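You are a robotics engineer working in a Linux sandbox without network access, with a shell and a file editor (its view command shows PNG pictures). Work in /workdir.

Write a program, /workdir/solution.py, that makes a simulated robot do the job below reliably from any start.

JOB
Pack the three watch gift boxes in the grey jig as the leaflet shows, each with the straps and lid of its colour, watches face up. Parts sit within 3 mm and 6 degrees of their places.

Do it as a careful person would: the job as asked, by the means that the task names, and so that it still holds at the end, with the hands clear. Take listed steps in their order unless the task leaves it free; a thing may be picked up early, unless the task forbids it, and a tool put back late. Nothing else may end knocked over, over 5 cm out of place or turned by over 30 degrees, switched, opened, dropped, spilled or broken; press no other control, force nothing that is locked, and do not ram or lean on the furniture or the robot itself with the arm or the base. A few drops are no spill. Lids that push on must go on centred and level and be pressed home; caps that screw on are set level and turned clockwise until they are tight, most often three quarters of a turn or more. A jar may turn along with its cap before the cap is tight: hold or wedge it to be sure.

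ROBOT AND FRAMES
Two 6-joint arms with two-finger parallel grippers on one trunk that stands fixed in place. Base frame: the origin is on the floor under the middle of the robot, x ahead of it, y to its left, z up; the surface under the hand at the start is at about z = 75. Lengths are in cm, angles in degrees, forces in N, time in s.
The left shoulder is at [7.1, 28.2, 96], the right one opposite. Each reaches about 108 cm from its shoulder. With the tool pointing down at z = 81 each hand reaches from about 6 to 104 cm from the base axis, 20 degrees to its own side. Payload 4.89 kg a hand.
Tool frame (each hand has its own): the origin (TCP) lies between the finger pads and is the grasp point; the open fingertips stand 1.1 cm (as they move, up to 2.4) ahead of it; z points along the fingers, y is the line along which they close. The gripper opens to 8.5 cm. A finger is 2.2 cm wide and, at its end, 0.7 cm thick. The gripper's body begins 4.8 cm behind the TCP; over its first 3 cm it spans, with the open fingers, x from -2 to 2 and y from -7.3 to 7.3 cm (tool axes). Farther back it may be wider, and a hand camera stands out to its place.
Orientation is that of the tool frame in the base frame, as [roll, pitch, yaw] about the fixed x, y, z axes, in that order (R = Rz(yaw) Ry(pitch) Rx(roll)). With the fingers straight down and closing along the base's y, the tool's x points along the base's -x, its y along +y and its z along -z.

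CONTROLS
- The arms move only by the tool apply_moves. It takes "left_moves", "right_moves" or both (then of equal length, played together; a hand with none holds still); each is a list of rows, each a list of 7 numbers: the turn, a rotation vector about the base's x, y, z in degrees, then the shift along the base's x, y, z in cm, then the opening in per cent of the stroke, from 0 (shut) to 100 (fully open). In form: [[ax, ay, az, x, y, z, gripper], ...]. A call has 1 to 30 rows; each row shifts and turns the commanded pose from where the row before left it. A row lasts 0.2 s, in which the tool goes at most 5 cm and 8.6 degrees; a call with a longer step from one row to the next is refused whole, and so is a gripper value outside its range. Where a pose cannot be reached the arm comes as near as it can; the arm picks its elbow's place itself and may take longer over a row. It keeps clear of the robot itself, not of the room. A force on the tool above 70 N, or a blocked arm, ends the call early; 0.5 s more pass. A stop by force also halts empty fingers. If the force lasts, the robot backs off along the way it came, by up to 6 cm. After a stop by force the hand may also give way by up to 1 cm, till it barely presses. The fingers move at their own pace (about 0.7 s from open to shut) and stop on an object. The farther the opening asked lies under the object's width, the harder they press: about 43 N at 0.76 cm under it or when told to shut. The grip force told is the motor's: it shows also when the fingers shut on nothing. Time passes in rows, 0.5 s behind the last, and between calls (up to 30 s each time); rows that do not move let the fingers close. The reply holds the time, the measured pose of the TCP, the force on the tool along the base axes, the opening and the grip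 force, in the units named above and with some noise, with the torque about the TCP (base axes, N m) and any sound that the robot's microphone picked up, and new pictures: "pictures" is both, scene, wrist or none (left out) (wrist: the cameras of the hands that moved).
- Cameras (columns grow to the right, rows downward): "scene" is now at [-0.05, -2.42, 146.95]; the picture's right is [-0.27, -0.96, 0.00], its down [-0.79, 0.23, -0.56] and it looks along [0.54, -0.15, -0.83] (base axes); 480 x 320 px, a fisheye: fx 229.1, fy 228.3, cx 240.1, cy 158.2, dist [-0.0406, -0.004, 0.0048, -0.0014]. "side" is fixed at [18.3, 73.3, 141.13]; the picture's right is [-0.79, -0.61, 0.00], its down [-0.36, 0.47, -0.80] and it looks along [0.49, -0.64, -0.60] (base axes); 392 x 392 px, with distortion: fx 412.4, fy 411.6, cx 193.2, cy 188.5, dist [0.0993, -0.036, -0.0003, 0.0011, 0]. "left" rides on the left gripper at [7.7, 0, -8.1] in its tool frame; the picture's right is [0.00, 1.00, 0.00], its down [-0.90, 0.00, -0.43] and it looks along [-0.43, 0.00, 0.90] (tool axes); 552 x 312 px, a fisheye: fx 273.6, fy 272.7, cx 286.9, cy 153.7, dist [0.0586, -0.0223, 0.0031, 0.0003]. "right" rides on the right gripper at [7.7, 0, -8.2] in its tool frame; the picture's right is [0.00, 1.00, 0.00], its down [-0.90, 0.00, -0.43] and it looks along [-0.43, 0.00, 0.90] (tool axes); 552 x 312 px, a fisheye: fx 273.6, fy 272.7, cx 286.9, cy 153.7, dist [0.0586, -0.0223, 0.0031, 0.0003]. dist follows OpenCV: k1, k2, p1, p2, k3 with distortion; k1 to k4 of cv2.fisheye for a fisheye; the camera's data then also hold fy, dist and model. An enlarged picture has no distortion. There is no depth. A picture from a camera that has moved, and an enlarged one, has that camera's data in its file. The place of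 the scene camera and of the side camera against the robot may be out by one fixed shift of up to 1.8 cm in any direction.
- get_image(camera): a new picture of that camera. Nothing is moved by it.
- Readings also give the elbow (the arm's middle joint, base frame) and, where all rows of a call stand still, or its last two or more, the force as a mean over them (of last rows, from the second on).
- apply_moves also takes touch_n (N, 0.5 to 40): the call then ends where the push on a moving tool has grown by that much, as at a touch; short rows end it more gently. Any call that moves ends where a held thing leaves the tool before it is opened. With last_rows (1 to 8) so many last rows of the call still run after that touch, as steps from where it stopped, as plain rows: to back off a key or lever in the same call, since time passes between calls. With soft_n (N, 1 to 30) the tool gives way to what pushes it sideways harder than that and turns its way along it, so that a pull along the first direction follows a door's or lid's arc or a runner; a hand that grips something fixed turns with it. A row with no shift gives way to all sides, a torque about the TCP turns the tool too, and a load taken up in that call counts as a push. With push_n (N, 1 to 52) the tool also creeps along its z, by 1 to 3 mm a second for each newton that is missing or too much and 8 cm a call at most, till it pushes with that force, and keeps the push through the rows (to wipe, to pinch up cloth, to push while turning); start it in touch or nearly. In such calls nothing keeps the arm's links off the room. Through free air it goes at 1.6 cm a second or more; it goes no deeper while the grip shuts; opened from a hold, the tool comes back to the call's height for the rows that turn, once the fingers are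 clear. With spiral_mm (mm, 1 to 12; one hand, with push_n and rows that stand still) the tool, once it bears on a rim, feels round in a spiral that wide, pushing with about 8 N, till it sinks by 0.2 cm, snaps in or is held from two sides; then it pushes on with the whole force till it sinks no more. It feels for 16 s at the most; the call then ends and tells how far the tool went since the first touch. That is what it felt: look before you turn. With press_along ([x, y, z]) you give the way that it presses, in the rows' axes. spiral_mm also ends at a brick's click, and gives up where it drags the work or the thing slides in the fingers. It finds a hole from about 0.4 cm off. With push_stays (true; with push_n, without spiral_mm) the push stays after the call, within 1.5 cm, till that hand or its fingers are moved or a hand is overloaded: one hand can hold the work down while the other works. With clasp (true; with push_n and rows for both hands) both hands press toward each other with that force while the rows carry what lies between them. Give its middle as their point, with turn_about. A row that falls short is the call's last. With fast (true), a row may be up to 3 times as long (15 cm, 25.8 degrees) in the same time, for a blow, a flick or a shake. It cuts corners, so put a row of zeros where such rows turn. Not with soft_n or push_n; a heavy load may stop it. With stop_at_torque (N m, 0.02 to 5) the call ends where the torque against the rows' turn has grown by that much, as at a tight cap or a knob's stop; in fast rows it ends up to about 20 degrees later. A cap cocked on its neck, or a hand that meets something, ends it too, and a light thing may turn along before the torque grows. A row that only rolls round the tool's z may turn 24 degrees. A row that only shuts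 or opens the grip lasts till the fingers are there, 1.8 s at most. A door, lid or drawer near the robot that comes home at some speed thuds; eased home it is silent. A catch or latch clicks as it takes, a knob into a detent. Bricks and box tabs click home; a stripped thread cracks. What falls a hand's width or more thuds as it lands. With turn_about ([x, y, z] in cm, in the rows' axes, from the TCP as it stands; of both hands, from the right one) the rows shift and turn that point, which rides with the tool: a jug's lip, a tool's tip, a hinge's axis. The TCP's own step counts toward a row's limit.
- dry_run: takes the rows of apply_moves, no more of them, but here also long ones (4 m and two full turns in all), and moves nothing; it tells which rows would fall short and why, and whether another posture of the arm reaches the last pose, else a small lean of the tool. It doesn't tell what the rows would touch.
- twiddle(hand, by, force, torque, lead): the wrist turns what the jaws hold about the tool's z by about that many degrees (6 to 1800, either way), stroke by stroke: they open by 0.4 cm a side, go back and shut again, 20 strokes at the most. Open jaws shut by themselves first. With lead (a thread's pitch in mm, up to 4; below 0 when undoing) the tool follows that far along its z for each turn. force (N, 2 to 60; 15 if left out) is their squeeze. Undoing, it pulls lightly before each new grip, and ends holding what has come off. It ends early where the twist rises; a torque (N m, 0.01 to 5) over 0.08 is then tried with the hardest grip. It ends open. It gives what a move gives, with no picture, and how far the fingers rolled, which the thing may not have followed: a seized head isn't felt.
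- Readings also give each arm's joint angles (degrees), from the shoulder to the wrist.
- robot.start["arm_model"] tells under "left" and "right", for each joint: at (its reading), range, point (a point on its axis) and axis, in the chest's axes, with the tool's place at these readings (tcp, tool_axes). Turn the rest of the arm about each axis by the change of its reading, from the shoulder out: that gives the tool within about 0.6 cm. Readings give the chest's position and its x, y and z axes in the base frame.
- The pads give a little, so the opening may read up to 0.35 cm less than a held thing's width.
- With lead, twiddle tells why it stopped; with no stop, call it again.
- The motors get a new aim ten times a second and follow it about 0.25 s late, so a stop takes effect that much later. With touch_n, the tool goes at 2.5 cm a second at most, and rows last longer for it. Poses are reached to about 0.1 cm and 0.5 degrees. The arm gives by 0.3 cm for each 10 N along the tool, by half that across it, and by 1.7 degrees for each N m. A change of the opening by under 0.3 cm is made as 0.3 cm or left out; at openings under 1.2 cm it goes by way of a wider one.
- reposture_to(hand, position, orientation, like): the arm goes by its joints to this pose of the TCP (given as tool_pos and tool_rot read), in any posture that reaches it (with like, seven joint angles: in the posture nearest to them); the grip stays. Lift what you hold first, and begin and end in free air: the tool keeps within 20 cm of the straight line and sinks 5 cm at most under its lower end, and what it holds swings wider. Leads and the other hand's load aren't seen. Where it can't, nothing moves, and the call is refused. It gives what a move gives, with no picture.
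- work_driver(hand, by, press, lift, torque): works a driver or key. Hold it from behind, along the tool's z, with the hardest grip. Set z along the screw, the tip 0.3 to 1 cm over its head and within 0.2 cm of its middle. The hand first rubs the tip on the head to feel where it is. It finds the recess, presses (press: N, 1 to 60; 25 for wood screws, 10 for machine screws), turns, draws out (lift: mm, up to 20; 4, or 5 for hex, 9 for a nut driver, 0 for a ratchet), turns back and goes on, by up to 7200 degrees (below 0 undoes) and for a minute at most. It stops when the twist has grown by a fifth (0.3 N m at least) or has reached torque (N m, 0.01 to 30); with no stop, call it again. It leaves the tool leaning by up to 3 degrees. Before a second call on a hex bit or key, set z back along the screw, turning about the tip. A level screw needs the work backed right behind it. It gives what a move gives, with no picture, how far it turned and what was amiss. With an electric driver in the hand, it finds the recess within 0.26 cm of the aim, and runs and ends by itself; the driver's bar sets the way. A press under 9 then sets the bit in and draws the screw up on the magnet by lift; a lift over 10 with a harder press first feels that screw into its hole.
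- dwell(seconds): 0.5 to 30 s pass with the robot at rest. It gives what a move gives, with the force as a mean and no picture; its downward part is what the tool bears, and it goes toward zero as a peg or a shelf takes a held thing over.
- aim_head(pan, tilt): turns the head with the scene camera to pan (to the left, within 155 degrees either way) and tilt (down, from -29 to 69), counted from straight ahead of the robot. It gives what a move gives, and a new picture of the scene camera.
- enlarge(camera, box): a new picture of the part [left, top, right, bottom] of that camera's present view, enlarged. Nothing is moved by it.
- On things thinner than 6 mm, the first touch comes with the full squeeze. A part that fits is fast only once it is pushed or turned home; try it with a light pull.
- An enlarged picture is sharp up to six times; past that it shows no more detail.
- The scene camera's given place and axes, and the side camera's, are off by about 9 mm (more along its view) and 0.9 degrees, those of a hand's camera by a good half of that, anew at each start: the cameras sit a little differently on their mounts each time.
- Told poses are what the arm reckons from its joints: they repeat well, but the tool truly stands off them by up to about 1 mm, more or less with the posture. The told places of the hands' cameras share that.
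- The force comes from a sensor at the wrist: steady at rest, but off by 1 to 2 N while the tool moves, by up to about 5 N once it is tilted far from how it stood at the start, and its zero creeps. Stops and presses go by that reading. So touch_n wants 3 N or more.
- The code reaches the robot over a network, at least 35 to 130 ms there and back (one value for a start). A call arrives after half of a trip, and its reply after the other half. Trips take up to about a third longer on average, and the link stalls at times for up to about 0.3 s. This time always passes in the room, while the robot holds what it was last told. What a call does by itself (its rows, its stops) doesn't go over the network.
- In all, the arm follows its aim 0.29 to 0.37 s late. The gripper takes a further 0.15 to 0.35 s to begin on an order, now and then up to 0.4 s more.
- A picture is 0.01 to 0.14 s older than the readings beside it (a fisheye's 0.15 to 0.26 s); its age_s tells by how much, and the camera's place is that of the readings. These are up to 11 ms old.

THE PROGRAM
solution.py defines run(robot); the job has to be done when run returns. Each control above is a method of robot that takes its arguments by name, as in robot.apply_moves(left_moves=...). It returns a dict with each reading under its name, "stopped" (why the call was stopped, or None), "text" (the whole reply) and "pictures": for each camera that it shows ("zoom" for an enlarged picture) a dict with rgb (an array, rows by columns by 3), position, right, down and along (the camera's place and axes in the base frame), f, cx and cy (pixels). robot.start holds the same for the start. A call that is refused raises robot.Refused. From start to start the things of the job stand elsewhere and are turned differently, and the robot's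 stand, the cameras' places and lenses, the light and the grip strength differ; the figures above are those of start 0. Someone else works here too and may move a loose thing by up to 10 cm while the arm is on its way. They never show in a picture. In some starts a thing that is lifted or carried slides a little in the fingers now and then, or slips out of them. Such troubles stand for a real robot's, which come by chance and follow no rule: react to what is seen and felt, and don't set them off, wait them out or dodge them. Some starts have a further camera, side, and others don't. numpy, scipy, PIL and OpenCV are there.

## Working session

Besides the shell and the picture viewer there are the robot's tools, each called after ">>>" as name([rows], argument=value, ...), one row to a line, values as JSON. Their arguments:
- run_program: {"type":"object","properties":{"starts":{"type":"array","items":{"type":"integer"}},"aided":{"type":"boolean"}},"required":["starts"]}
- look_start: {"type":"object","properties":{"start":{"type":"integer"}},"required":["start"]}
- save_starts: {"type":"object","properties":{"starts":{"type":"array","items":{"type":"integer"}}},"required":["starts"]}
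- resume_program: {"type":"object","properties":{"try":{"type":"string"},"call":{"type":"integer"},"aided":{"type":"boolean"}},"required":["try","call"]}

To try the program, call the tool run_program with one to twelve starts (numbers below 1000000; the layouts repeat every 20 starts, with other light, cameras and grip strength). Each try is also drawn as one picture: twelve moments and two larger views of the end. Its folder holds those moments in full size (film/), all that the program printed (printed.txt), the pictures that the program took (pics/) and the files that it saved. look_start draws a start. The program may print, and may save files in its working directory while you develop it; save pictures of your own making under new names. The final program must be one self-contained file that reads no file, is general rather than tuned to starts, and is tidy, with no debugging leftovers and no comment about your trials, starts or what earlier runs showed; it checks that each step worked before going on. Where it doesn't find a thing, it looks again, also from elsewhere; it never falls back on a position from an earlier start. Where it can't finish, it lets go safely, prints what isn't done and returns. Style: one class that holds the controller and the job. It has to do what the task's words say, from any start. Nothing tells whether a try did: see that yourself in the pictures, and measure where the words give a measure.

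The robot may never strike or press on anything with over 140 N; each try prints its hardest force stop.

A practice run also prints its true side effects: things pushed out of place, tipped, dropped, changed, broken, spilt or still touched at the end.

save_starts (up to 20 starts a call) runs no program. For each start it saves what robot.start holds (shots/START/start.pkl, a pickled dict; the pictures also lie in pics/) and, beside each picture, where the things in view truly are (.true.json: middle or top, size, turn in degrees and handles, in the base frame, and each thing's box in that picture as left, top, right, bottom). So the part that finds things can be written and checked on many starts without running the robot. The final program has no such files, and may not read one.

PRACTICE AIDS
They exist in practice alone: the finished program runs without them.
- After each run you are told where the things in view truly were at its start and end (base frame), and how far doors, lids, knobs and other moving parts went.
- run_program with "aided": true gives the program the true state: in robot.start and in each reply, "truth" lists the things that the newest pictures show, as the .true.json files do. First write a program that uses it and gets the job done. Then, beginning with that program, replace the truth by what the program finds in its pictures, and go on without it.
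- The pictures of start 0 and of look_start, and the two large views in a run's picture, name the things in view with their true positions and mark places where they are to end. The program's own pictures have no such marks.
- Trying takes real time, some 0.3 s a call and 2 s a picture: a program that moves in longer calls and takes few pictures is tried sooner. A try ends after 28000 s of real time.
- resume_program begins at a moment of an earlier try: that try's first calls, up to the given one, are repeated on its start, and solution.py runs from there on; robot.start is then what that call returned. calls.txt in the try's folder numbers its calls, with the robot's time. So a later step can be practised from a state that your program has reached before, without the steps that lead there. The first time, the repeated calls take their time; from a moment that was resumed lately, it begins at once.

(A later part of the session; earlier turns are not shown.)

```bash
cd /workdir && cat part_find.py
```

```text
# ---------------------------------------------------------------- finding things

def top_view(views, names, z, middle, half_size, cell):
    """The materials on a level square as seen from above, and a last layer that tells which cells show."""
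    steps = np.arange(-half_size, half_size + cell / 2, cell)
    points = corners(middle[0] + steps, middle[1] + steps, (z,)).reshape(len(steps), len(steps), 3)
    total, weight = np.zeros(points.shape[:2] + (len(names),), np.float32), np.zeros(points.shape[:2], np.float32)
    for view in views:
        sight = view.camera[:3, 3] - points
        steep = shows(view, points) * (sight[..., 2] / np.linalg.norm(sight, axis=2)) ** 12
        amounts = materials(view, points)
        total += np.stack([amounts[name] for name in names], -1) * steep[..., None]
        weight += steep
    layers = np.dstack([total / np.maximum(weight, 1e-9)[..., None], weight > 0]).astype(np.float32)
    return SimpleNamespace(layers=layers, points=points, cell=cell)


def rectangles(top, inner, border, yaws):
    """For each yaw: the layers' means inside a rectangle at each cell and in a border round it."""
    size = len(top.layers)
    inner = np.array([2 * int(side / top.cell / 2) + 1 for side in inner[::-1]])
    outer = inner + 2 * int(border / top.cell)
    for yaw in yaws:
        turn = cv2.getRotationMatrix2D(((size - 1) / 2,) * 2, -yaw, 1.0)
        turned = cv2.warpAffine(top.layers, turn, (size, size))
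        inside, both = (cv2.boxFilter(turned, -1, tuple(k), normalize=False, borderType=cv2.BORDER_CONSTANT)
                        for k in (inner, outer))
        means = inside / inner.prod(), (both - inside) / (outer.prod() - inner.prod())
        yield yaw, *(cv2.warpAffine(m, turn, (size, size), flags=cv2.WARP_INVERSE_MAP | cv2.INTER_LINEAR) for m in means)


def peaks(scores_by_yaw, points, span, least):
    """The peaks in layers of scores, given for each yaw, as (layer, x, y, yaw), best first."""
    best = turns = None
    for yaw, scores in scores_by_yaw:
        if best is None:
            best, turns = scores, np.full(scores.shape, float(yaw))
        turns[scores > best] = yaw
        best = np.maximum(best, scores)
    cells = np.argwhere((best == maximum_filter(best, (span, span, 1))) & (best > least))
    return [(k, *points[i, j, :2], turns[i, j, k]) for i, j, k in sorted(cells, key=lambda cell: -best[tuple(cell)])]


def best_rectangles(top, inner, border, yaws, rate, least):
    """The peaks of rate(inside, border), which gives some layers of scores."""
    scores = ((yaw, rate(inside, around)) for yaw, inside, around in rectangles(top, inner, border, yaws))
    return peaks(scores, top.points, int(min(inner) / top.cell), least)


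def best_outlines(view, shape, floor, middle, radius, yaws, least):
    """The peaks of how well the picture's edges run along those on the top of a shape that lies at this height."""
    cell = 0.2 if shape.length > 5 else 0.13
    steps = np.arange(-radius - shape.length / 2, radius + shape.length / 2, cell)
    points = corners(middle[0] + steps, middle[1] + steps, (floor + shape.height,)).reshape(len(steps), len(steps), 3)
    blur = 0.5 * cell * pixels_per_cm(view, points[len(steps) // 2])
    image = sample(cv2.GaussianBlur(np.sqrt(view.rgb + np.float32(20)), (0, 0), blur), project(view, points))
    along_x, along_y = np.gradient(cv2.GaussianBlur(image, (0, 0), 1.0), axis=(0, 1))
    field = ((along_x + 1j * along_y) ** 2).sum(2) * shows(view, points)
    field /= np.abs(field) + 0.05
    used = (shape.above[:, 2] == 1) & (shape.below[:, 2] == -1) | (shape.points[:, 2] == shape.rim)
    half = int(np.hypot(shape.length, shape.width) / 2 / cell) + 1

    def scores(yaw):
        kernel = np.zeros((2 * half + 1,) * 2, np.complex64)
        cells = np.rint(carry(pose(yaw=yaw), shape.points[used])[:, :2] / cell).astype(int) + half
        np.add.at(kernel, tuple(cells.T), -(carry(pose(yaw=yaw), shape.tangents[used]) @ (1, 1j, 0)) ** 2 / used.sum())
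        return sum(cv2.filter2D(part(field).copy(), -1, part(kernel).copy()) for part in (np.real, np.imag))[..., None]

    return peaks(((yaw, scores(yaw)) for yaw in yaws), points, int(0.7 * shape.width / cell), least)


def find_fixtures(views):
    """The rough poses of the jig and of the leaflet behind it, or None."""
    top = top_view(views, ['green'], TABLE_Z + 0.3, (68, 0), 60, 0.4)

    def like_jig(inside, around):
        return around[..., :1] - 2 * inside[..., :1] - (1 - inside[..., 1:])

    def like_leaflet(inside, around):
        return around[..., :1] / np.maximum(around[..., 1:], 0.5) - 2 * inside[..., :1] - (inside[..., 1:] < 0.5)

    for _, x, y, yaw in best_rectangles(top, (15.4, 28.9), 2.0, range(-30, 31, 2), like_jig, 0.45)[:1]:
        jig = pose(x, y, TABLE_Z, yaw) @ pose(PLATE_SHIFT)
        for _, x, y, yaw in best_rectangles(top, (5.0, 42.0), 1.6, range(-30, 31, 2), like_leaflet, 0.2):
            if 9 < x - jig[0, 3] < 32 and abs(y - jig[1, 3]) < 25:
                return jig, pose(x, y, TABLE_Z, yaw) @ pose(-2.5)
    return None


def leaflet_block(leaflet):
    points = np.vstack([corners((0, 1.35 * LEAFLET_LEAN), (-LEAFLET_HALF_WIDTH, LEAFLET_HALF_WIDTH), (0,)),
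                        corners((LEAFLET_LEAN,), (-LEAFLET_HALF_WIDTH, LEAFLET_HALF_WIDTH), (LEAFLET_HEIGHT,))])
    return carry(leaflet, points)


def ways_round(kind):
    """The turns that leave a part's outline much as it is, but not its face."""
    return {'straps': (0, 180), 'inlay': (0, 180), 'watch': (0, 180, 90, 270)}.get(kind, (0,))


def examine(view, kinds, guess):
    """Which of these kinds of part lies flat about here, and exactly how.  None if none of them fits."""
    parts = []
    for kind in kinds:
        shape = SHAPES[kind]
        ranges = (1.2, 1.2, 0, 9, 0, 0) if shape.length > 5 else (0.6, 0.6, 0, 15 * (kind == 'watch'), 0, 0)
        spread = (0.3, 0.3, 0.15, 5 * (kind != 'charger'), 0, 0)
        for turn in ways_round(kind):
            if has_colour(view, kind, guess @ pose(yaw=turn), 0.7):
                parts.append(judge(view, kind, *locate(shape, [view], guess @ pose(yaw=turn), spread, ranges)))
        if any(part and part.score > 1.4 for part in parts):
            break
    return max(filter(None, parts), key=lambda part: part.score, default=None)


def has_colour(view, kind, where, leniency=1.0):
    """Whether the top at this pose shows a colour that such a part has."""
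    def amount(material):
        return share(view, SHAPES[kind], where, material) / leniency

    if kind == 'watch':
        return amount('neutral') + amount('blue') > 0.8
    if kind == 'charger':
        return amount('white') > 0.7
    return tint(view, SHAPES[kind], where) in (('brown',) if kind == 'inlay' else COLOURS)


def judge(view, kind, where, support):
    """The part with a score, if the picture bears out its colour, edges and pattern at this pose."""
    shape = SHAPES[kind]
    if support < (0.45 if kind == 'bottom' else 0.25) or shows(view, carry(where, shape.face[::5, ::5])).mean() < 0.85:
        return None
    if kind == 'bottom':
        logo = pattern_match(view, SHAPES['lid'], where @ pose(z=shape.height - SHAPES['lid'].height))
        match = 0.7 - max(logo, 0) - 0.5 * share(view, shape, where, 'white')
    else:
        match = pattern_match(view, shape, where)
    if kind == 'watch':
        match = min(match, pattern_match(view, WATCH_CYAN, where, (-1, 0.5, 0.5))) + 0.1
    if kind == 'charger':
        match = max(match, support)
    if match < 0.5 or share(view, shape, where, 'green') > 0.12 or not has_colour(view, kind, where):
        return None
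    return SimpleNamespace(kind=kind, colour=tint(view, shape, where) if kind in COLOURED else None, pose=where,
                           score=support + match, support=support, match=match, flat=True)


def find_parts(view, middle, radius, floor):
    """The parts that show whole in this picture, within radius of a point and lying flat at this height."""
    top = top_view([view], ('neutral', 'pink', 'blue', 'brown'), floor + 1.5, middle, radius + 7, 0.25)

    def long_part(inside, around):
        contrast = inside - around - (1 - around[..., 4:])
        pale = np.maximum(contrast[..., :1], 0) * np.float32([0, 1, 1, 1])
        return (contrast[..., :4] + pale) * (inside[..., :4] > 0.2)

    guesses = [(('inlay', 'lid', 'straps', 'bottom'), x, y, yaw)
               for _, x, y, yaw in best_rectangles(top, (11.8, 5.2), 1.0, range(0, 180, 6), long_part, 0.4)]
    for kind, yaws in (('charger', (0,)), ('watch', range(0, 180, 12))):
        guesses += [((kind,), x, y, yaw)
                    for _, x, y, yaw in best_outlines(view, SHAPES[kind], floor, middle, radius, yaws, 0.3)[:12]]
    parts = []
    for kinds, x, y, yaw in guesses:
        if np.hypot(x - middle[0], y - middle[1]) < radius and not any(covers(part, (x, y)) for part in parts):
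            parts += filter(None, [examine(view, kinds, pose(x, y, floor, yaw))])
    return parts


def find_stray(views, kind, colour, middle, radius, floor):
    return []


def distance_to(part, points):
    """How far points lie outside a part's outline, seen from above."""
    shape = SHAPES[part.kind]
    local = (np.asarray(points)[..., :2] - part.pose[:2, 3]) @ part.pose[:2, :2]
    return outline_distance(local[..., 0], local[..., 1], shape.length / 2, shape.width / 2, shape.radius)


def covers(part, point):
    return distance_to(part, point) < 0
```

```bash
cd /workdir && sed -n 1,420p part_ctrl.py
```

```text
# ---------------------------------------------------------------- the arms

ARM_BASE_X, ARM_BASE_Y, SHOULDER_Z = 6.0, 42.0, 96.0
ARM_LENGTH, WRIST_HEIGHT, WRIST_BACK, WRIST_ASIDE = 81.4, 24.2, 10.0, 13.4
EASY_STRETCH, FULL_STRETCH = 0.975, 0.995
SIDE = {'left': 1, 'right': -1}


def wrap(angle):
    return (angle + 180) % 360 - 180


def arm_heading(hand, where):
    """The yaw of the plane in which the arm bends when its hand is at this pose."""
    x, y = carry(where, (0, 0, WRIST_HEIGHT))[:2] - (ARM_BASE_X, SIDE[hand] * ARM_BASE_Y)
    return np.degrees(np.arctan2(y, x) + SIDE[hand] * np.arcsin(min(WRIST_ASIDE / np.hypot(x, y), 1)))


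def stretch(hand, where):
    """The share of the arm's length that this pose takes."""
    plane = pose(ARM_BASE_X, SIDE[hand] * ARM_BASE_Y, SHOULDER_Z, arm_heading(hand, where))
    local = np.linalg.inv(plane) @ where
    wrist, up = carry(local, (0, 0, WRIST_HEIGHT))[[0, 2]], local[[0, 2], 2]
    return np.linalg.norm(wrist + WRIST_BACK * np.array([-up[1], up[0]]) / np.linalg.norm(up)) / ARM_LENGTH


def unwound(hand, where):
    """The pose's coordinates, with the yaw that the wrist can turn to without winding up."""
    values, heading = coordinates(where), arm_heading(hand, where)
    values[3] = heading + wrap(values[3] - heading)
    return values


def reachable(hand, where):
    return stretch(hand, where) < FULL_STRETCH and abs(unwound(hand, where)[3] - arm_heading(hand, where)) < 171


def drawn_in(hand, where):
    """The pose, shifted toward the arm's base as far as it takes to keep the elbow bent."""
    way = np.array([ARM_BASE_X, SIDE[hand] * ARM_BASE_Y]) - where[:2, 3]
    while stretch(hand, where) > EASY_STRETCH + 0.008:
        where = pose(*0.3 * way / np.linalg.norm(way)) @ where
    return where


def raised(where, height):
    return pose(z=height) @ where


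def whole(values, step):
    return np.rint(values / step) * step


def finger_points(gap):
    """Points on the outside of the fingers and their links, in the hand's frame."""
    inner, tip = gap / 2, -tip_reach(gap)
    rings = ((1.1, 0.0, 0.75, 0.0), (1.1, 0.0, 1.2, 1.8), (1.6, 0.3, 2.4, 3.6), (2.2, 0.0, 3.3, 5.6))
    points = np.vstack([corners(np.linspace(-half, half, 3), (inner + near, inner + far), (tip + up,))
                        for half, near, far, up in rings])
    return np.vstack([points, points * (1, -1, 1)])


def hand_points(gap):
    """Points on the outside of the fingers, the gripper, its camera and the wrist, in the hand's frame."""
    parts = [finger_points(gap), corners((-2.2, 2.2), np.linspace(-4, 4, 5), (4.5,)),
             corners(np.linspace(-10.5, -4.5, 5), (-2.6, 0, 2.6), (5.5, 11))]
    angles = np.radians(np.arange(0, 360, 20))
    parts += [np.c_[radius * np.cos(angles), radius * np.sin(angles), np.full(len(angles), z)]
              for radius, z in ((4.2, 7.5), (5.0, 14), (6.0, 19), (6.0, 26))]
    return np.vstack(parts)


def clearance(points, things):
    """How far points stay off all these things, given as (shape, pose); below zero if one lies inside."""
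    least = np.inf
    for shape, where in things:
        x, y, z = ((points - where[:3, 3]) @ where[:3, :3]).T
        aside = outline_distance(x - shape.middle, y, shape.length / 2, shape.width / 2, shape.radius)
        least = min(least, np.maximum(aside, z - shape.height).min())
    return least


# ---------------------------------------------------------------- the job

# seat: the height of the packed part over the jig's plate.  rim: that of what lies under the fingertips then.
# depth: how far the fingertips reach down the part's side.  fall: how far it may drop into its seat.
# on: the part that takes it.  along: its place there.  turns: the ways in which it may lie.
STEPS = {kind: SimpleNamespace(**dict(zip(('seat', 'rim', 'depth', 'fall', 'on', 'along', 'turns'), values)))
         for kind, values in {
    'bottom': (0.0, 0.55, 1.15, 0.3, None, 0.0, (0, 180)),
    'straps': (0.15, 1.9, 0.5, 1.6, 'bottom', 0.0, (0,)),
    'inlay': (1.15, 1.9, 1.05, 0.45, 'bottom', 0.0, (0,)),
    'watch': (2.75, 3.15, 0.7, 0.25, 'inlay', POCKETS['watch'][0], (0,)),
    'charger': (2.75, 3.15, 0.55, 0.25, 'inlay', POCKETS['charger'][0], range(0, 360, 15)),
    'lid': (1.9, 1.9, 1.5, 0.4, 'inlay', 0.0, (0, 180))}.items()}
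SHIFT_STEP, TURN_STEP = 0.1, 0.5
SQUEEZE = 0.35
TOUCH = 4.0
HOVER = 7.0
ATTEMPTS = 12
PROBES = ((0, 0), (0, 0), (0.08, 0), (-0.08, 0), (0, 0.08), (0, -0.08))


class Packer:
    """Drives the two arms and packs the boxes."""

    def __init__(self, robot):
        np.set_printoptions(suppress=True, linewidth=200)  #DBG
        self.robot = robot
        self.reading = robot.start
        self.opening = {hand: STROKE for hand in HANDS}
        self.lens = {hand: robot.start['pictures'][hand] for hand in HANDS}
        self.mount = {hand: np.linalg.inv(self.where(hand)) @ self.camera_of(self.lens[hand]) for hand in HANDS}
        self.correction = {hand: np.eye(4) for hand in HANDS}
        self.gain = {hand: np.ones(3, np.float32) for hand in HANDS}
        self.jig = {}
        self.leaflet = None
        self.floor = TABLE_Z
        self.active = None
        self.held = None
        self.loose = []
        self.nests = []
        self.free_places = []
        self.refusals = []

    # ------------------------------------------------------------ moving

    def where(self, hand):
        matrix = pose(*self.reading[hand + '_tool_pos'], *self.reading[hand + '_tool_rot'][::-1])
        matrix[:3, :3] = matrix[:3, :3] @ TOOL_TO_HAND
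        return matrix

    def move(self, hand, goals, speed=4.5, rest=0, **options):
        """Goes straight from goal to goal, at about speed cm a row.  False if the arm didn't get there."""
        here = self.where(hand)
        track = [unwound(hand, here)]
        for goal in goals:
            start, change = track[-1], unwound(hand, goal) - track[-1]
            count = int(np.ceil(max(np.linalg.norm(change[:3]) / speed, np.abs(change[3:]).sum() / 7.6, 0.5)))
            paces = np.array([0.4] + [1.0] * count + [0.4] if count > 1 and speed > 1 else [1.0] * count)
            track += [start + change * part for part in np.cumsum(paces) / paces.sum()]
        rows, places = [], []
        for values in track[1:] + track[-1:] * rest:
            goal = pose(*values)
            turn = whole(Rotation.from_matrix(goal[:3, :3] @ here[:3, :3].T).as_rotvec(degrees=True), TURN_STEP)
            shift = whole(goal[:3, 3] - here[:3, 3], SHIFT_STEP)
            here[:3, :3] = Rotation.from_rotvec(turn, degrees=True).as_matrix() @ here[:3, :3]
            here[:3, 3] += shift
            rows.append(np.round([*turn, *shift, 100 * self.opening[hand] / STROKE], 3).tolist())
            places.append(here[:3, 3].copy())
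        for first in range(0, len(rows), 30):
            self.reading = self.robot.apply_moves(**{hand + '_moves': rows[first:first + 30]}, **options)
            if self.reading['stopped']:
                if 'as much as was asked' not in self.reading['stopped']: print('   STOP', self.reading['stopped'], self.reading[hand + '_tool_pos'], self.reading[hand + '_finger_gap'], self.reading[hand + '_grip_force'], self.reading['t'])  #DBG
                return False
            if np.linalg.norm(self.where(hand)[:3, 3] - places[:first + 30][-1]) > 0.6:
                print('   SHORT', hand, places[:first + 30][-1], self.reading[hand + '_tool_pos'], self.reading['text'][-300:])  #DBG
                return False
        return True

    def settle(self, hand, goal):
        """Takes out what is left of the way to a pose that has just been moved to."""
        if np.abs(self.where(hand)[:2, 3] - goal[:2, 3]).max() < 0.6 * SHIFT_STEP:
            return True
        return self.move(hand, [goal], rest=1)

    def holding(self, hand):
        return self.reading[hand + '_grip_force'] > 1.5

    def set_opening(self, hand, gap):
        self.opening[hand] = min(gap, STROKE)
        row = [0, 0, 0, 0, 0, 0, 100 * self.opening[hand] / STROKE]
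        self.reading = self.robot.apply_moves(**{hand + '_moves': [row] * 3})

    def leaflet_gap(self, where, gap, load=()):
        """How far the hand at this pose, and the points of its load, stay off the leaflet."""
        if self.leaflet is None:
            return np.inf
        points = np.vstack([hand_points(gap), np.reshape(load, (-1, 3))])
        x, y, z = carry(np.linalg.inv(self.leaflet) @ where, points).T
        front = (z * LEAFLET_LEAN - x * LEAFLET_HEIGHT) / np.hypot(LEAFLET_LEAN, LEAFLET_HEIGHT)
        return np.max([front, np.abs(y) - LEAFLET_HALF_WIDTH, z - LEAFLET_HEIGHT], 0).min()

    def load_points(self):
        return carry(self.held.grip, SHAPES[self.held.kind].points[::4]) if self.held else np.zeros((0, 3))

    def packed_things(self, hand, nests):
        """The parts in these nests and the jig under them, as (shape, pose), from the top down."""
        return [(SHAPES[kind], self.jig[hand] @ nest.packed[kind])
                for nest in nests for kind in reversed(nest.packed)] + [(JIG, self.jig[hand])]

    def things(self, hand, but=None):
        """All that is known to lie on the table, as (shape, pose)."""
        loose = [(SHAPES[part.kind], part.pose) for part in self.loose if part is not but]
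        return loose + self.packed_things(hand, self.nests) if self.nests else []

    def travel_height(self, hand):
        """The lowest height of the TCP at which the hand and its load pass over all the parts."""
        top = max([self.floor + SHAPES['lid'].height] + [carry(where, shape.points)[:, 2].max()
                                                         for shape, where in self.things(hand)])
        return top + max([tip_reach(self.opening[hand]) + 0.5, *-self.load_points()[:, 2]]) + 1.6

    def travel(self, hand, goal):
        """Goes up, across and down to a pose, round the leaflet if that is in the way."""
        self.take_turn(hand)
        start, end = unwound(hand, self.where(hand)), unwound(hand, goal)
        up, over = start.copy(), end.copy()
        up[2], over[2] = np.maximum((start[2], end[2]), self.travel_height(hand))
        up, over = (unwound(hand, drawn_in(hand, pose(*values))) if stretch(hand, pose(*values)) > FULL_STRETCH else values
                    for values in (up, over))
        gaps = [self.leaflet_gap(pose(*values), self.opening[hand], self.load_points())
                for values in np.linspace(up, over, 30)]
        stops = [up, over, end]
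        if min(gaps) < min(gaps[0] - 0.2, gaps[-1] - 0.2, 2.5):
            safe = carry(self.leaflet, corners((-13,), (-30, 30), (0,)))[:, 0].min()
            stops[1:1] = [np.r_[min(values[0], safe), values[1:]] for values in (up, over)]
        stops = [b for a, b in zip([start] + stops, stops) if np.abs(b - a).max() > 0.05] or [end]
        return self.move(hand, [pose(*values) for values in stops], speed=3.5 if self.held else 4.7, rest=1)

    def take_turn(self, hand):
        """Gets the other arm out of the way before this one works."""
        if self.active not in (None, hand):
            self.park(self.active)
        self.active = hand

    def park(self, hand):
        self.active = hand
        if not any(self.travel(hand, pose(48, SIDE[hand] * 48, 98)) for _ in range(3)):
            raise RuntimeError('the %s arm could not be drawn back' % hand)
        self.active = None

    # ------------------------------------------------------------ looking

    @staticmethod
    def camera_of(picture):
        matrix = pose(*picture['position'])
        matrix[:3, :3] = Rotation.from_matrix(np.c_[picture['right'], picture['down'], picture['along']]).as_matrix()
        return matrix

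    def look(self, hand, points=None):
        """An enlarged picture from the hand's camera: of the square that holds these points, or the largest."""
        lens = self.lens[hand]
        height, width = lens['rgb'].shape[:2]
        middle, half = np.array([lens['cx'], height / 2]), height / 2
        if points is not None:
            local = carry(np.linalg.inv(self.where(hand) @ self.mount[hand] @ self.correction[hand]), points)
            aside = np.linalg.norm(local[:, :2], axis=1, keepdims=True) + 1e-9
            angle = np.arctan2(aside, local[:, 2:])
            pixels = local[:, :2] / aside * angle * (1 + lens['dist'][0] * angle ** 2) * lens['f'] + (lens['cx'], lens['cy'])
            middle, half = (pixels.min(0) + pixels.max(0)) / 2, np.clip(np.ptp(pixels, axis=0).max() / 2 + 8, 50, half)
        middle = np.clip(middle, half, (width - half, height - half))
        picture = self.robot.enlarge(camera=hand, box=[int(v) for v in (*(middle - half), *(middle + half))])
        self.dbg_truth = picture.get('truth')  #DBG
        picture = picture['pictures']['zoom']
        rgb, told = np.asarray(picture['rgb'], np.uint8), self.camera_of(picture)
        view = SimpleNamespace(rgb=rgb, smooth=cv2.GaussianBlur(rgb, (0, 0), 1.0), told=told, f=picture['f'], name=hand,
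                               centre=np.array([picture['cx'], picture['cy']]) - 0.5,
                               hand=told @ np.linalg.inv(self.mount[hand]), gap=self.reading[hand + '_finger_gap'])
        self.register(view)
        self.dbg_view(view)  #DBG
        return view

    def register(self, view):
        """Gives a picture its corrected camera and colours, and marks what the fingers and the leaflet hide."""
        view.gain = self.gain[view.name]
        view.camera = view.told @ self.correction[view.name]
        fingers = [carry(view.hand, block) for block in finger_blocks(view.gap)]
        calibrated = not np.allclose(self.correction[view.name], np.eye(4))
        hidden = cover(view, fingers, 0.12 if calibrated else 0.6)
        if self.leaflet is not None and calibrated:
            block = leaflet_block(self.leaflet)
            if (carry(np.linalg.inv(view.camera), block)[:, 2] > 2).all():
                hidden |= cover(view, [block])
        hidden[:3] = hidden[-3:] = hidden[:, :3] = hidden[:, -3:] = True
        view.clear = np.uint8(255) * ~hidden

    def hand_for(self, point):
        if self.active and abs(point[1]) < 8 and stretch(self.active, pose(point[0], point[1], 86)) < 0.9:
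            return self.active
        return 'left' if point[1] > 0 else 'right'

    def look_down_at(self, point, height, yaw=0.0):
        """A wide picture of the table round a point, from this height or, near the leaflet, from higher up."""
        hand = self.hand_for(point)
        goal = pose(point[0], point[1], height, yaw) @ pose(5.5 - 0.14 * (height + 9 - self.floor), pitch=12)
        while self.leaflet_gap(drawn_in(hand, goal), STROKE) < 3:
            goal = pose(x=-1) @ goal
        self.opening[hand] = STROKE
        self.travel(hand, drawn_in(hand, goal))
        return self.look(hand)

    def note_parts(self, views, middle=None, radius=30):
        """Brings the list of loose parts up to date with pictures, and returns those that they show."""
        seen = [part for view in views
                for part in find_parts(view, carry(view.hand, (4, 0, 0)) if middle is None else middle, radius, self.floor)
                if self.on_table(part.pose[:3, 3])]
        found = []
        for part in sorted(seen, key=lambda part: -part.score):
            rivals = [other for other in self.loose if covers(part, other.pose[:3, 3]) or covers(other, part.pose[:3, 3])]
            if not any(other.score > part.score < 1.3 or any(other is new for new in found) for other in rivals):
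                self.forget(*rivals)
                self.loose.append(part)
                found.append(part)
        return found

    def forget(self, *parts):
        self.loose = [other for other in self.loose if not any(other is part for part in parts)]

    def on_table(self, point):
        """Whether a place is neither on the jig nor under the leaflet."""
        x, y, _ = carry(np.linalg.inv(self.jig[self.active or HANDS[0]]), point)
        behind, aside, _ = carry(np.linalg.inv(self.leaflet), point)
        return outline_distance(x + PLATE_SHIFT, y, JIG.length / 2, JIG.width / 2) > 0 and (
            behind < 0 or abs(aside) > LEAFLET_HALF_WIDTH)

    # ------------------------------------------------------------ getting to know the table

    def survey(self):
        """Finds the jig and the leaflet, calibrates both cameras on the jig and lists the loose parts."""
        for hand in HANDS:
            self.move(hand, [raised(self.where(hand), max(106 - self.where(hand)[2, 3], 0.1))])
        self.park('right')
        views, fixtures = [], None
        for shift in (0, 10):
            for side in (1, -1):
                for x, y in ((42, 48), (62, 48), (82, 48), (82, 17), (62, 17), (42, 17)):
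                    views.append(self.look_down_at((x + shift, side * (y - shift / 2)), 106))
            for hand in HANDS:
                self.gain[hand] = white_gain(np.vstack([view.rgb[::8, ::8].reshape(-1, 3) for view in views if view.name == hand]))
            for view in views:
                self.register(view)
            fixtures = find_fixtures(views)
            if fixtures:
                break
        if not fixtures:
            raise RuntimeError('the jig and the leaflet were not found')
        jig, self.leaflet = fixtures
        print('fixtures', coordinates(jig).round(1), coordinates(self.leaflet).round(1))  #DBG
        for hand in HANDS[::-1]:
            jig_views = self.calibrate(hand, jig)
        self.floor = np.mean([self.jig[hand][2, 3] for hand in HANDS])
        self.read_tags(jig_views)
        rough, self.leaflet = self.leaflet, None
        for view in views:
            self.register(view)
        self.leaflet = locate(LEAFLET, views + jig_views, raised(rough, self.floor - rough[2, 3]),
                              (1, 1, 0, 3, 0, 0), (3, 3, 0, 4, 0, 0))[0]
        for view in views + jig_views[:1]:
            self.register(view)
        self.note_parts(views + jig_views[:1])
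        print('leaflet', coordinates(self.leaflet).round(1), len(self.loose), ' '.join('%s%s(%.0f,%.0f)' % (p.kind[:3], (p.colour or '')[:3], *p.pose[:2, 3]) for p in self.loose))  #DBG

    def calibrate(self, hand, jig):
        """Finds the camera's true place on the hand and the jig's exact pose, as this arm reckons it."""
        above = jig @ pose(-2, 0, 20)
        self.opening[hand] = STROKE
        views = []
        for goal in (above, above @ pose(yaw=85), above @ pose(yaw=-85),
                     jig @ pose(-3, -NEST_PITCH, 5.5), jig @ pose(-3, NEST_PITCH, 5.5),
                     jig @ pose(-6, 8 * SIDE[hand], 5.5, -70 * SIDE[hand])):
            self.travel(hand, drawn_in(hand, goal))
            views.append(self.look(hand))
        jig = raised(jig, self.feel_plate(hand, jig) - PLATE_HEIGHT - jig[2, 3])

        plate = corners((-8, 7), (-14, 14), (PLATE_HEIGHT,))
        apparent = []
        for view in views[:3]:
            guess = search_edges(JIG, [view], jig, np.array([3.5, 3.5, 3, 4, 0, 0]))
            guess = locate(JIG, [view], guess, (1, 1, 1, 2, 1, 1), (1, 1, 1, 1.5, 0, 0))[0]
            apparent.append(carry(np.linalg.inv(view.camera) @ guess, plate))

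        def split(values):
            return pose(*values[:6]), jig @ pose(values[6], values[7], 0, values[8])

        def misses(values):
            correction, where = split(values)
            return np.concatenate([(carry(view.told @ correction, points) - carry(where, plate)).ravel()
                                   for view, points in zip(views, apparent)] + [0.05 * values[:6]])

        def scene(values):
            correction, where = split(values)
            return [(SimpleNamespace(**{**vars(view), 'camera': view.told @ correction}), where) for view in views]

        values = least_squares(misses, np.zeros(9), loss='soft_l1', f_scale=0.2).x
        values, support = fit_edges(JIG, scene, values, np.ones(9), (0.3, 0.15, 0.08, 0.05, 0.04))
        print('calibration', hand, values.round(2), round(support, 2), coordinates(split(values)[1]).round(2))  #DBG
        if support < 0.3:
            raise RuntimeError('the %s camera could not be calibrated on the jig' % hand)
        self.correction[hand], self.jig[hand] = split(values)
        grey = carry(self.jig[hand], corners(np.linspace(-5, 5, 20), np.linspace(-13, 13, 40), (PLATE_HEIGHT,)))
        self.gain[hand] = white_gain(np.vstack([sample(view.rgb, project(view, grey[shows(view, grey)])) for view in views[:3]]))
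        print('gain', self.gain[hand])  #DBG
        for view in views:
            self.register(view)
        return views

    def feel_plate(self, hand, jig):
        """The height of the jig's plate, by a light touch."""
        self.opening[hand] = 3.0
        touch = jig @ pose(z=PLATE_HEIGHT + tip_reach(3.0))
        self.travel(hand, raised(touch, 4))
        self.move(hand, [raised(touch, 0.6)], speed=0.3, touch_n=TOUCH)
        if self.move(hand, [raised(touch, -2)], speed=0.1, touch_n=TOUCH):
            raise RuntimeError('the jig was not where it seemed to be')
        height = self.where(hand)[2, 3] - tip_reach(self.reading[hand + '_finger_gap'])
        self.move(hand, [raised(touch, 5)])
        return height

    def read_tags(self, views):
        """Gives each nest the colour of its tag."""
        places = (NEST_PITCH, 0.0, -NEST_PITCH)
        tags = np.stack([corners(TAG_X + np.linspace(-0.3, 0.3, 4), y + np.linspace(-2, 2, 9), (PLATE_HEIGHT,))
                         for y in places])
        amounts = sum(np.stack([materials(view, carry(self.jig[view.name], tags))[colour].mean(1) for colour in COLOURS], 1)
                      for view in views[:3])
        order = max(permutations(range(3)), key=lambda order: amounts[range(3), order].sum())
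        self.nests = [SimpleNamespace(colour=COLOURS[k], place=pose(0, y, PLATE_HEIGHT), packed={})
                      for k, y in zip(order, places)]
```

```bash
cd /workdir && sed -n 421,1000p part_ctrl.py
```

```text
    def find(self, kind, colour):
        """A loose part of this kind; looks over the table again if none is known."""
        def known():
            return [part for part in self.loose if part.kind == kind and part.colour == colour]

        if not known():
            middle = self.jig[HANDS[0]][:2, 3]
            places = [middle + (x, y) for x in (-20, -3, 14, 28) for y in (-50, -30, -10, 10, 30, 50)]
            places = [point for point in places if point[0] < self.leaflet[0, 3]
                      or abs(point[1] - self.leaflet[1, 3]) > LEAFLET_HALF_WIDTH]
            for yaw in (0, 35):
                left = list(places)
                while left and not known():
                    here = self.where(self.active or HANDS[0])[:2, 3]
                    point = left.pop(int(np.argmin([np.linalg.norm(point - here) for point in left])))
                    self.note_parts([self.look_down_at(point, 96, -yaw * np.sign(point[1]))])
        return max(known(), key=lambda part: part.score, default=None)

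    # ------------------------------------------------------------ picking

    def plan_grasp(self, hand, part, nest, view=None):
        """The best way to take a part so that it can also be packed; with a picture, what that shows round it counts."""
        shape, step = SHAPES[part.kind], STEPS[part.kind]
        room = self.finger_room(view, part) if view else lambda where, gap: 1.0
        near = [(other, where) for other, where in self.things(hand, but=part)
                if np.linalg.norm(where[:2, 3] - part.pose[:2, 3]) < 14 + other.width / 2]
        refused = [where for other, where in self.refusals if other == hand]
        habit = len(refused) + 0.1 * max(-SIDE[hand] * part.pose[1, 3], 0) - 0.8 * (hand == self.active)
        seat = self.seat_of(hand, nest, part.kind)
        options = []
        for turn in range(0, 360, 15 if part.kind == 'charger' else 180):
            for shift in (0, -1, 1, -2, 2, -3, 3) if shape.length > 5 else (0,):
                for lean in (0, -6, 6, -12, 12, -18, 18, -24, 24):
                    lift = PAD_HALF_WIDTH * abs(np.sin(np.radians(lean)))
                    local = pose(shift, 0, shape.height - step.depth + lift, turn, lean) @ pose(z=tip_reach(shape.width))
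                    where = part.pose @ local
                    packing = min(step.turns, key=lambda way: abs(wrap(turn + way)))
                    poses = (where, where @ pose(z=HOVER), raised(where, HOVER),
                             raised(seat @ pose(yaw=packing) @ local, 3))
                    if not all(reachable(hand, p) for p in poses):
                        continue
                    tight = max(stretch(hand, p) for p in poses) - EASY_STRETCH
                    cost = (habit + abs(coordinates(where)[3]) / 90 + abs(wrap(turn + packing)) / 70 + 0.8 * abs(shift) + 0.3 * abs(lean)
                            + 150 * max(tight, 0) + sum(10 for p in refused if np.abs(p - where).max() < 0.5))
                    for margin in (0.55, 0.3):
                        gap = shape.width + 2 * margin
                        leaflet = self.leaflet_gap(where, gap)
                        space = min(room(where, gap), clearance(carry(where, hand_points(gap)), near) + 0.1)
                        if leaflet > 0.3:
                            options.append(SimpleNamespace(
                                hand=hand, pose=where, gap=gap, key=(turn, shift, lean),
                                cost=cost + 4 * (0.55 - margin) + 15 * max(0.45 - space, 0) + 10 * max(1.5 - leaflet, 0) ** 2))
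                    if tight < 0 and leaflet > 1.5:
                        break
        return min(options, key=lambda option: option.cost, default=None)

    def finger_room(self, view, part):
        """A function that tells how much bare table the picture shows round the fingertips of a grasp."""
        cell, steps = 0.1, np.arange(-9, 9, 0.1)
        points = (corners(steps, steps, (self.floor,)) + (*part.pose[:2, 3], 0)).reshape(len(steps), len(steps), 3)
        judged = shows(without(view, [carry(part.pose, SHAPES[part.kind].points)], 0.15), points)
        blocked = cv2.blur((1 - materials(view, points)['green']) * judged, (3, 3)) > 0.6
        distance = distance_transform_edt(~blocked) - distance_transform_edt(blocked) if blocked.any() else None

        def room(where, gap):
            if distance is None:
                return 1.0
            ys = gap / 2 + np.array([0, 0.4, PAD_THICKNESS + 0.2])
            tips = carry(where, corners(np.linspace(-1, 1, 5) * PAD_HALF_WIDTH, np.r_[ys, -ys], (-tip_reach(gap),)))
            cells = np.clip(np.rint((tips[:, :2] - points[0, 0, :2]) / cell).astype(int), 0, len(blocked) - 1)
            return max(distance[cells[:, 0], cells[:, 1]].min() * cell, -0.5)

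        return room

    def look_at_part(self, hand, part):
        """Looks at a loose part from where the hand is.  Returns the picture and the part as it lies now, if it does."""
        shape = SHAPES[part.kind]
        view = self.look(hand, carry(part.pose, corners(np.array([-1, 1]) * (shape.length / 2 + 2),
                                                        np.array([-1, 1]) * (shape.width / 2 + 3), (0, shape.height))))
        if not part.flat:
            where, support = locate(shape, [view], part.pose, (0.2, 0.2, 0.1, 2, 1, 1), (0.6, 0.6, 0, 4, 0, 0))
            part.pose = where
            return view, part if support > 0.6 * part.support else None
        self.forget(part)
        found = [other for other in self.note_parts([view], part.pose[:2, 3], 10)
                 if (other.kind, other.colour) == (part.kind, part.colour)]
        return view, min(found, key=lambda other: np.linalg.norm(other.pose[:2, 3] - part.pose[:2, 3]), default=None)

    def pick(self, part, nest):
        """Takes hold of a part.  False if it was gone or could not be held."""
        shape = SHAPES[part.kind]
        grasp = min(filter(None, [self.plan_grasp(hand, part, nest) for hand in HANDS]), key=lambda g: g.cost, default=None)
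        for _ in range(5):
            if grasp is None:
                break
            hand, place = grasp.hand, part.pose[:2, 3]
            self.opening[hand] = shape.width + 2.0
            if not self.travel(hand, grasp.pose @ pose(z=HOVER)):
                self.refusals.append((hand, grasp.pose))
                break
            view, seen = self.look_at_part(hand, part)
            if seen is None:
                print('   part not there')  #DBG
                self.forget(part)
                self.search_round(part.kind, part.colour, place, thorough=not part.flat)
                return False
            part = seen
            if part.flat:
                part.pose = locate(shape, [view], raised(part.pose, self.floor - part.pose[2, 3]),
                                   (0.2, 0.2, 0, 1, 0, 0), (0.3, 0.3, 0, 0, 0, 0))[0]
            grasp = self.plan_grasp(hand, part, nest, view)
            if grasp is None:
                break
            print('   seen', hand, coordinates(part.pose).round(2)[:4 if part.flat else 6], round(part.support, 2), round(part.match, 2), 'grasp', grasp.key, round(grasp.gap, 1), round(grasp.cost, 1))  #DBG
            change = offset(view.hand, grasp.pose @ pose(z=HOVER))
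            if np.linalg.norm(change[:3]) < 3.5 and np.abs(change[3:]).max() < 25 and self.close_in(grasp, part):
                return True
        part.score -= 0.5
        return False

    def close_in(self, grasp, part):
        """Comes down round a part, makes sure that it still lies there and closes the fingers on it."""
        hand, shape = grasp.hand, SHAPES[part.kind]
        turning = part.kind != 'charger'
        self.opening[hand] = grasp.gap
        lowest = self.floor + SHAPES['lid'].height + tip_reach(grasp.gap) + 0.6
        self.move(hand, [grasp.pose @ pose(z=max(lowest - grasp.pose[2, 3], STEPS[part.kind].depth + 0.8))], rest=2)
        where, support = self.measure(hand, part, (0.2, 0.2, 0, 2 * turning, 0, 0))
        change = offset(part.pose, where)
        if support < 0.5 * part.support or np.abs(change[:2]).max() > 0.2 or abs(change[3]) > 4:
            print('   moved', change.round(2)[:4], round(support, 2))  #DBG
            return False
        self.move(hand, [grasp.pose], speed=0.4, touch_n=TOUCH + 1)
        if np.linalg.norm(offset(grasp.pose, self.where(hand))[:3]) < 0.25:
            self.set_opening(hand, shape.width - SQUEEZE)
            where, support = self.measure(hand, part, (0.2, 0.2, 0, 3 * turning, 0, 0))
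            grip = np.linalg.inv(self.where(hand)) @ where
            if not turning:
                grip = grip @ pose(yaw=-np.degrees(np.arctan2(grip[1, 0] - grip[0, 1], grip[0, 0] + grip[1, 1])))
            print('   grip', self.reading[hand + '_finger_gap'], self.reading[hand + '_grip_force'], coordinates(grip).round(2), round(support, 2), self.reading[hand + '_ft_force'])  #DBG
            if self.holding(hand) and abs(self.reading[hand + '_finger_gap'] - shape.width) < 0.3 and support > 0.25:
                self.held = SimpleNamespace(kind=part.kind, colour=part.colour, grip=grip)
                self.free_places += [part.pose] * part.flat
                self.refusals = []
                self.forget(part)
                return True
            self.set_opening(hand, grasp.gap + 0.5)
        print('   refused', offset(grasp.pose, self.where(hand)).round(2))  #DBG
        self.refusals.append((hand, grasp.pose))
        self.move(hand, [grasp.pose @ pose(z=3)], speed=0.9)
        return False

    def measure(self, hand, part, spread):
        """Refines the pose of a loose part from close by."""
        shape = SHAPES[part.kind]
        view = self.look(hand, carry(part.pose @ np.diag([1.1, 1.1, 1, 1]), solid(part.kind)))
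        if part.flat:
            view = without(view, [carry(where, other.points) for other, where in self.things(hand, but=part)
                                  if np.linalg.norm(where[:2, 3] - part.pose[:2, 3]) < 12 and other.height > 1.5])
        return locate(shape, [view], part.pose, spread, 2 * np.array(spread))

    def search_round(self, kind, colour, place, thorough):
        """Looks for a part that has got away near a place; if thorough, also for one that lies askew or on others."""
        known = [(shape, where) for shape, where in self.things(self.active) if shape is SHAPES[kind]]

        def newcomers(parts):
            return [part for part in parts if (part.kind, part.colour) == (kind, colour)
                    and all(np.linalg.norm(where[:3, 3] - part.pose[:3, 3]) > 0.8 for _, where in known)]

        views = [self.look_down_at(place, self.floor + 19)]
        found = newcomers(self.note_parts(views))
        if thorough and not found:
            views += [self.look_down_at(place + (0, side), self.floor + 15) for side in (-5, 5)]
            found = newcomers(self.note_parts(views[1:]))
            if not found:
                found = newcomers(find_stray(views, kind, colour, place, 12, self.floor))[:1]
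                self.loose += found
        print('   round', [(coordinates(p.pose).round(1).tolist(), round(p.score, 2)) for p in found])  #DBG
        return min(found, key=lambda part: np.linalg.norm(part.pose[:2, 3] - place), default=None)

    # ------------------------------------------------------------ packing

    def base_of(self, hand, nest, kind):
        """The pose of the part, or of the nest, that takes this kind of part."""
        on = STEPS[kind].on
        return self.jig[hand] @ (nest.packed[on] if on else nest.place)

    def seat_of(self, hand, nest, kind, base=None):
        """Where a part of this kind belongs."""
        x, y, _, yaw, _, _ = coordinates(self.base_of(hand, nest, kind) if base is None else base)
        return pose(x, y, self.jig[hand][2, 3] + PLATE_HEIGHT + STEPS[kind].seat, yaw) @ pose(STEPS[kind].along)

    def hand_pose_for(self, hand, seat):
        """The hand's pose that puts the held part in its seat, turned the handiest of the ways it may lie."""
        poses = [seat @ pose(yaw=turn) @ np.linalg.inv(self.held.grip) for turn in STEPS[self.held.kind].turns]
        return min(poses, key=lambda where: abs(coordinates(where)[3]) + 1000 * (not reachable(hand, where)))

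    def follow_slide(self, view):
        """Measures how the held part sits in the fingers now.  False if the picture doesn't tell."""
        shape, expected = SHAPES[self.held.kind], view.hand @ self.held.grip
        turning = self.held.kind != 'charger'
        where, support = locate(shape, [view], expected, (0.05, 0.05, 0.03, 0.5 * turning, 0, 0))
        slid, slid_support = max((locate(shape, [view], expected, (0.5, 0.1, 0.4, turning, 5, 0.5), ranges)
                                  for ranges in (None, (0.5, 0, 0.5, 0, 5, 0), (1.5, 0, 1.0, 0, 15, 0))),
                                 key=lambda fit: fit[1])
        print('   held', offset(expected, where).round(2)[[0, 1, 3]], round(support, 2), 'slid' if slid_support > support + 0.05 else 'or', offset(expected, slid).round(2), round(slid_support, 2), self.reading[view.name + '_grip_force'])  #DBG
        if slid_support > support + 0.05:
            where, support = slid, slid_support
        self.held.grip = np.linalg.inv(view.hand) @ where
        return support > 0.3

    def aim(self, hand, nest):
        """From just over the nest, measures the held part and what takes it.  Returns the seat, or None."""
        kind = self.held.kind
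        shape, on = SHAPES[kind], STEPS[kind].on
        seat = self.seat_of(hand, nest, kind)
        goal = self.hand_pose_for(hand, seat)
        ahead = carry(np.linalg.inv(goal), seat[:3, 3])[0]
        goal = pose(*goal[:3, 3], coordinates(goal)[3]) @ pose(np.clip(ahead + 3.2, 0, 5) if shape.length > 5 and on else 0)
        if not (self.travel(hand, drawn_in(hand, raised(goal, self.travel_height(hand) + 0.1 - goal[2, 3])))
                and self.holding(hand)):
            return None
        base = self.base_of(hand, nest, kind)
        landmark = solid(on) if on else corners((TAG_X - 1.5, 0), (-4, 4), (0,))
        view = self.look(hand, np.vstack([carry(self.where(hand) @ self.held.grip, solid(kind)), carry(base, landmark)]))
        if not self.follow_slide(view):
            return None
        others = self.packed_things(hand, [other for other in self.nests if other is not nest])[:-1]
        view = without(view, [carry(where, thing.points) for thing, where in others + [(shape, view.hand @ self.held.grip)]])
        layers = self.packed_things(hand, [nest])
        fine, support = locate(stack_shape(view, layers, base), [view], base, (0.2, 0.2, 0, 0.2, 0, 0), (0.5, 0.5, 0, 0, 0, 0))
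        print('   base', offset(base, fine).round(2)[[0, 1, 3]], round(support, 2), end='')  #DBG
        if on:
            change = fine @ np.linalg.inv(base)
            over = [carry(change @ where, thing.points) for thing, where in layers if where[2, 3] > base[2, 3] + 0.01]
            fine = locate(SHAPES[on], [without(view, over)], fine, (0.03, 0.03, 0, 0.2, 0, 0), None, SHAPES[on].height - 0.1)[0]
        print('', offset(base, fine).round(2)[[0, 1, 3]])  #DBG
        if support > 0.3:
            base = fine
        return self.seat_of(hand, nest, kind, base)

    def put_in(self, hand, nest):
        """Lowers the held part into its place, feeling round a little if it catches.  False if it didn't go in."""
        kind = self.held.kind
        step = STEPS[kind]
        plate = self.jig[hand][2, 3] + PLATE_HEIGHT
        entry = max([step.rim] + [where[2, 3] - PLATE_HEIGHT + SHAPES[other].height for other, where in nest.packed.items()
                                  if kind == 'lid']) - step.seat
        self.move(hand, [raised(self.where(hand), 1.0)], speed=0.5)
        for probe in PROBES:
            seat = self.aim(hand, nest) if self.holding(hand) else None
            if seat is None:
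                return False
            goal = self.hand_pose_for(hand, seat @ pose(*probe))
            tips = carry(goal, finger_points(SHAPES[kind].width))[:, 2].min()
            short = max(plate + step.rim + 0.03 - tips, 0)
            if short > step.fall or goal[2, 2] < np.cos(np.radians(30)):
                return False
            above = raised(goal, entry + 0.4)
            if not (self.move(hand, [raised(above, 0.6), above], speed=1.5) and self.settle(hand, above)):
                continue
            self.move(hand, [raised(goal, short or -0.2)], speed=0.2 if step.fall > 1 else 0.1, touch_n=TOUCH)
            print('   down', offset(goal, self.where(hand)).round(2), 'short', round(short, 2), bool(self.reading['stopped']), self.reading[hand + '_ft_force'], self.reading[hand + '_grip_force'])  #DBG
            if self.where(hand)[2, 3] - goal[2, 3] < max(short + 0.1, 0.17):
                return True
            self.move(hand, [above], speed=0.5)
        return False

    def put_back(self, hand):
        """Sets the held part down on a place of the table that has become free."""
        x, y, z, yaw, pitch, roll = coordinates(self.held.grip)
        grip, points = pose(x, y, z, yaw, np.clip(pitch, -15, 15), roll), SHAPES[self.held.kind].points
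        here = self.where(hand)

        def cost(goal):
            room = clearance(carry(goal, np.vstack([carry(grip, points), finger_points(STROKE - 2)])), self.things(hand))
            return (100 * max(1 - room, 0) + 100 * max(2 - self.leaflet_gap(goal, STROKE), 0)
                    + 1000 * (stretch(hand, raised(goal, HOVER)) > 0.97 or not reachable(hand, goal))
                    + np.linalg.norm(goal[:2, 3] - here[:2, 3]) + 0.1 * abs(offset(here, goal)[3]))

        goal = min((place @ pose(yaw=turn) @ np.linalg.inv(grip) for place in self.free_places for turn in (0, 180)), key=cost)
        print('   put back at', goal[:3, 3].round(1))  #DBG
        if self.travel(hand, raised(goal, 3)):
            self.move(hand, [raised(goal, -0.6)], speed=0.2, touch_n=TOUCH)

    def release(self, hand):
        """Lets go and lifts the hand.  Returns where the part was last."""
        place = (self.where(hand) @ self.held.grip)[:2, 3]
        self.set_opening(hand, SHAPES[self.held.kind].width + 0.9)
        self.held = None
        self.move(hand, [self.where(hand) @ pose(z=2.5)], speed=0.9)
        return place

    def inspect(self, hand, nest, kind):
        """Measures a part that lies in or about its seat, and notes it as packed if it sits right.  None if it isn't there."""
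        shape, step = SHAPES[kind], STEPS[kind]
        seat = self.seat_of(hand, nest, kind)
        self.opening[hand] = 7.0
        views = []
        for aside in (0,) if shape.length > 5 else (-3, 3):
            height = max(shape.height + HOVER, self.travel_height(hand) - seat[2, 3])
            self.travel(hand, drawn_in(hand, seat @ pose(0, aside, height)))
            views.append(self.look(hand, carry(seat @ np.diag([1.25, 1.5, 1, 1]), solid(kind))))
        turning, lowest = kind != 'charger', np.clip(step.rim - step.seat, 0.1, shape.height - 0.1)
        where, support = locate(shape, views, seat, (0.3, 0.3, 0.3, 3 * turning, 4, 4), (0.7, 0.7, 0.5, 5 * turning, 0, 0), lowest)
        part = judge(views[0], kind, where, support)
        miss = offset(seat, where)
        print('   inspect', miss.round(2), round(support, 2), part and round(part.match, 2))  #DBG
        if part is None or part.colour not in (None, nest.colour) or support < 0.45:
            return None
        part.flat = False
        tilt = (1.5, 3) if shape.length > 5 else (4, 4)
        if np.hypot(*miss[:2]) < 0.23 and abs(miss[2]) < 0.22 and abs(miss[3]) < 4 and (np.abs(miss[4:]) < tilt).all():
            level = seat @ pose(miss[0], miss[1], 0, miss[3])
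            where = locate(shape, views, level, (0.1, 0.1, 0, turning, 0, 0), (0.2, 0.2, 0, 0, 0, 0), lowest)[0]
            if kind == 'straps':
                box, support = locate(SHAPES['bottom'], [without(views[0], [carry(where, shape.face[::10, ::10].reshape(-1, 3))])],
                                      self.base_of(hand, nest, kind), (0.1, 0.1, 0, 0.5, 0, 0), (0.25, 0.25, 0, 1, 0, 0), 1.8)
                print('   box', offset(self.base_of(hand, nest, kind), box).round(2)[[0, 1, 3]], round(support, 2))  #DBG
                if support > 0.4:
                    nest.packed['bottom'] = np.linalg.inv(self.jig[hand]) @ box
            nest.packed[kind] = np.linalg.inv(self.jig[hand]) @ where
        return part

    def slide_to_middle(self, hand, nest, part):
        """Draws a strap pack, which the fingers can't take hold of in its box, to the middle under the fingertips."""
        seat = self.seat_of(hand, nest, part.kind)
        self.opening[hand] = 1.5
        start = pose(*carry(part.pose, (0, 0, SHAPES[part.kind].height)), coordinates(seat)[3]) @ pose(z=tip_reach(1.5))
        self.travel(hand, raised(start, 1.5))
        if not self.move(hand, [raised(start, -0.6)], speed=0.1, touch_n=TOUCH):
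            self.move(hand, [pose(*seat[:2, 3] - part.pose[:2, 3]) @ self.where(hand)], speed=0.1, push_n=5)
        self.move(hand, [raised(start, 2.5)], speed=0.9)

    def trace(self, hand, nest, kind, colour, place):
        """Finds out what has become of a part that left the fingers at this place."""
        seat = self.seat_of(hand, nest, kind)
        part = self.inspect(hand, nest, kind) if np.linalg.norm(place - seat[:2, 3]) < 1.5 else None
        if part is None:
            part = self.search_round(kind, colour, place, thorough=True)
            if part and np.linalg.norm(part.pose[:3, 3] - seat[:3, 3]) < 0.7:
                self.forget(part)
                part = self.inspect(hand, nest, kind) or part
        for _ in range(3):
            if kind != 'straps' or kind in nest.packed or not part or np.abs(offset(seat, part.pose)[[0, 1, 3]] / (1.5, 1, 8)).max() > 1:
                break
            self.forget(part)
            self.slide_to_middle(hand, nest, part)
            part = self.inspect(hand, nest, kind)
        if part and kind not in nest.packed:
            self.forget(part)
            self.loose.append(part)
            part.score += 1

    def pack(self, nest, kind):
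        """Gets one part into its place.  False if that can't be done."""
        colour = nest.colour if kind in COLOURED else None
        for _ in range(ATTEMPTS):
            print(kind, nest.colour, self.reading['t'])  #DBG
            part = self.find(kind, colour)
            if part is None:
                return False
            if not self.pick(part, nest):
                continue
            hand = self.active
            if not self.put_in(hand, nest) and self.holding(hand):
                self.put_back(hand)
            self.trace(hand, nest, kind, colour, self.release(hand))
            if kind in nest.packed:
                return True
        return False

    def run(self):
        try:
            self.survey()
            for kind in STEPS:
                for nest in self.nests:
                    if not self.pack(nest, kind):
                        raise RuntimeError('the %s of the %s box could not be packed' % (kind, nest.colour))
            print('All three boxes are packed.')
        except (RuntimeError, self.robot.Refused) as trouble:
            print('Not done:', trouble)
        if self.active:
            self.park(self.active)

    def dbg_view(self, view):  #DBG
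        import pickle  #DBG
        self.dbg_n = getattr(self, 'dbg_n', 0) + 1  #DBG
        print('   [v%d]' % self.dbg_n, end='')  #DBG
        with open('views.pkl', 'ab') as f:  #DBG
            pickle.dump(dict(n=self.dbg_n, view={k: v for k, v in vars(view).items() if k not in ('rgb', 'smooth', 'clear')}, held=self.held, jig=self.jig, leaflet=self.leaflet, nests=self.nests, gain=self.gain, correction=self.correction, loose=self.loose, t=self.reading['t'], truth=self.dbg_truth), f)  #DBG


def print(*a, **k):  #DBG
    import builtins  #DBG
    with open('log.txt', 'a') as f:  #DBG
        builtins.print(*a, **k, file=f)  #DBG
    if str(a[0]).startswith(('Not done', 'All three')): builtins.print(*a)  #DBG


def run(robot):
    Packer(robot).run()
```

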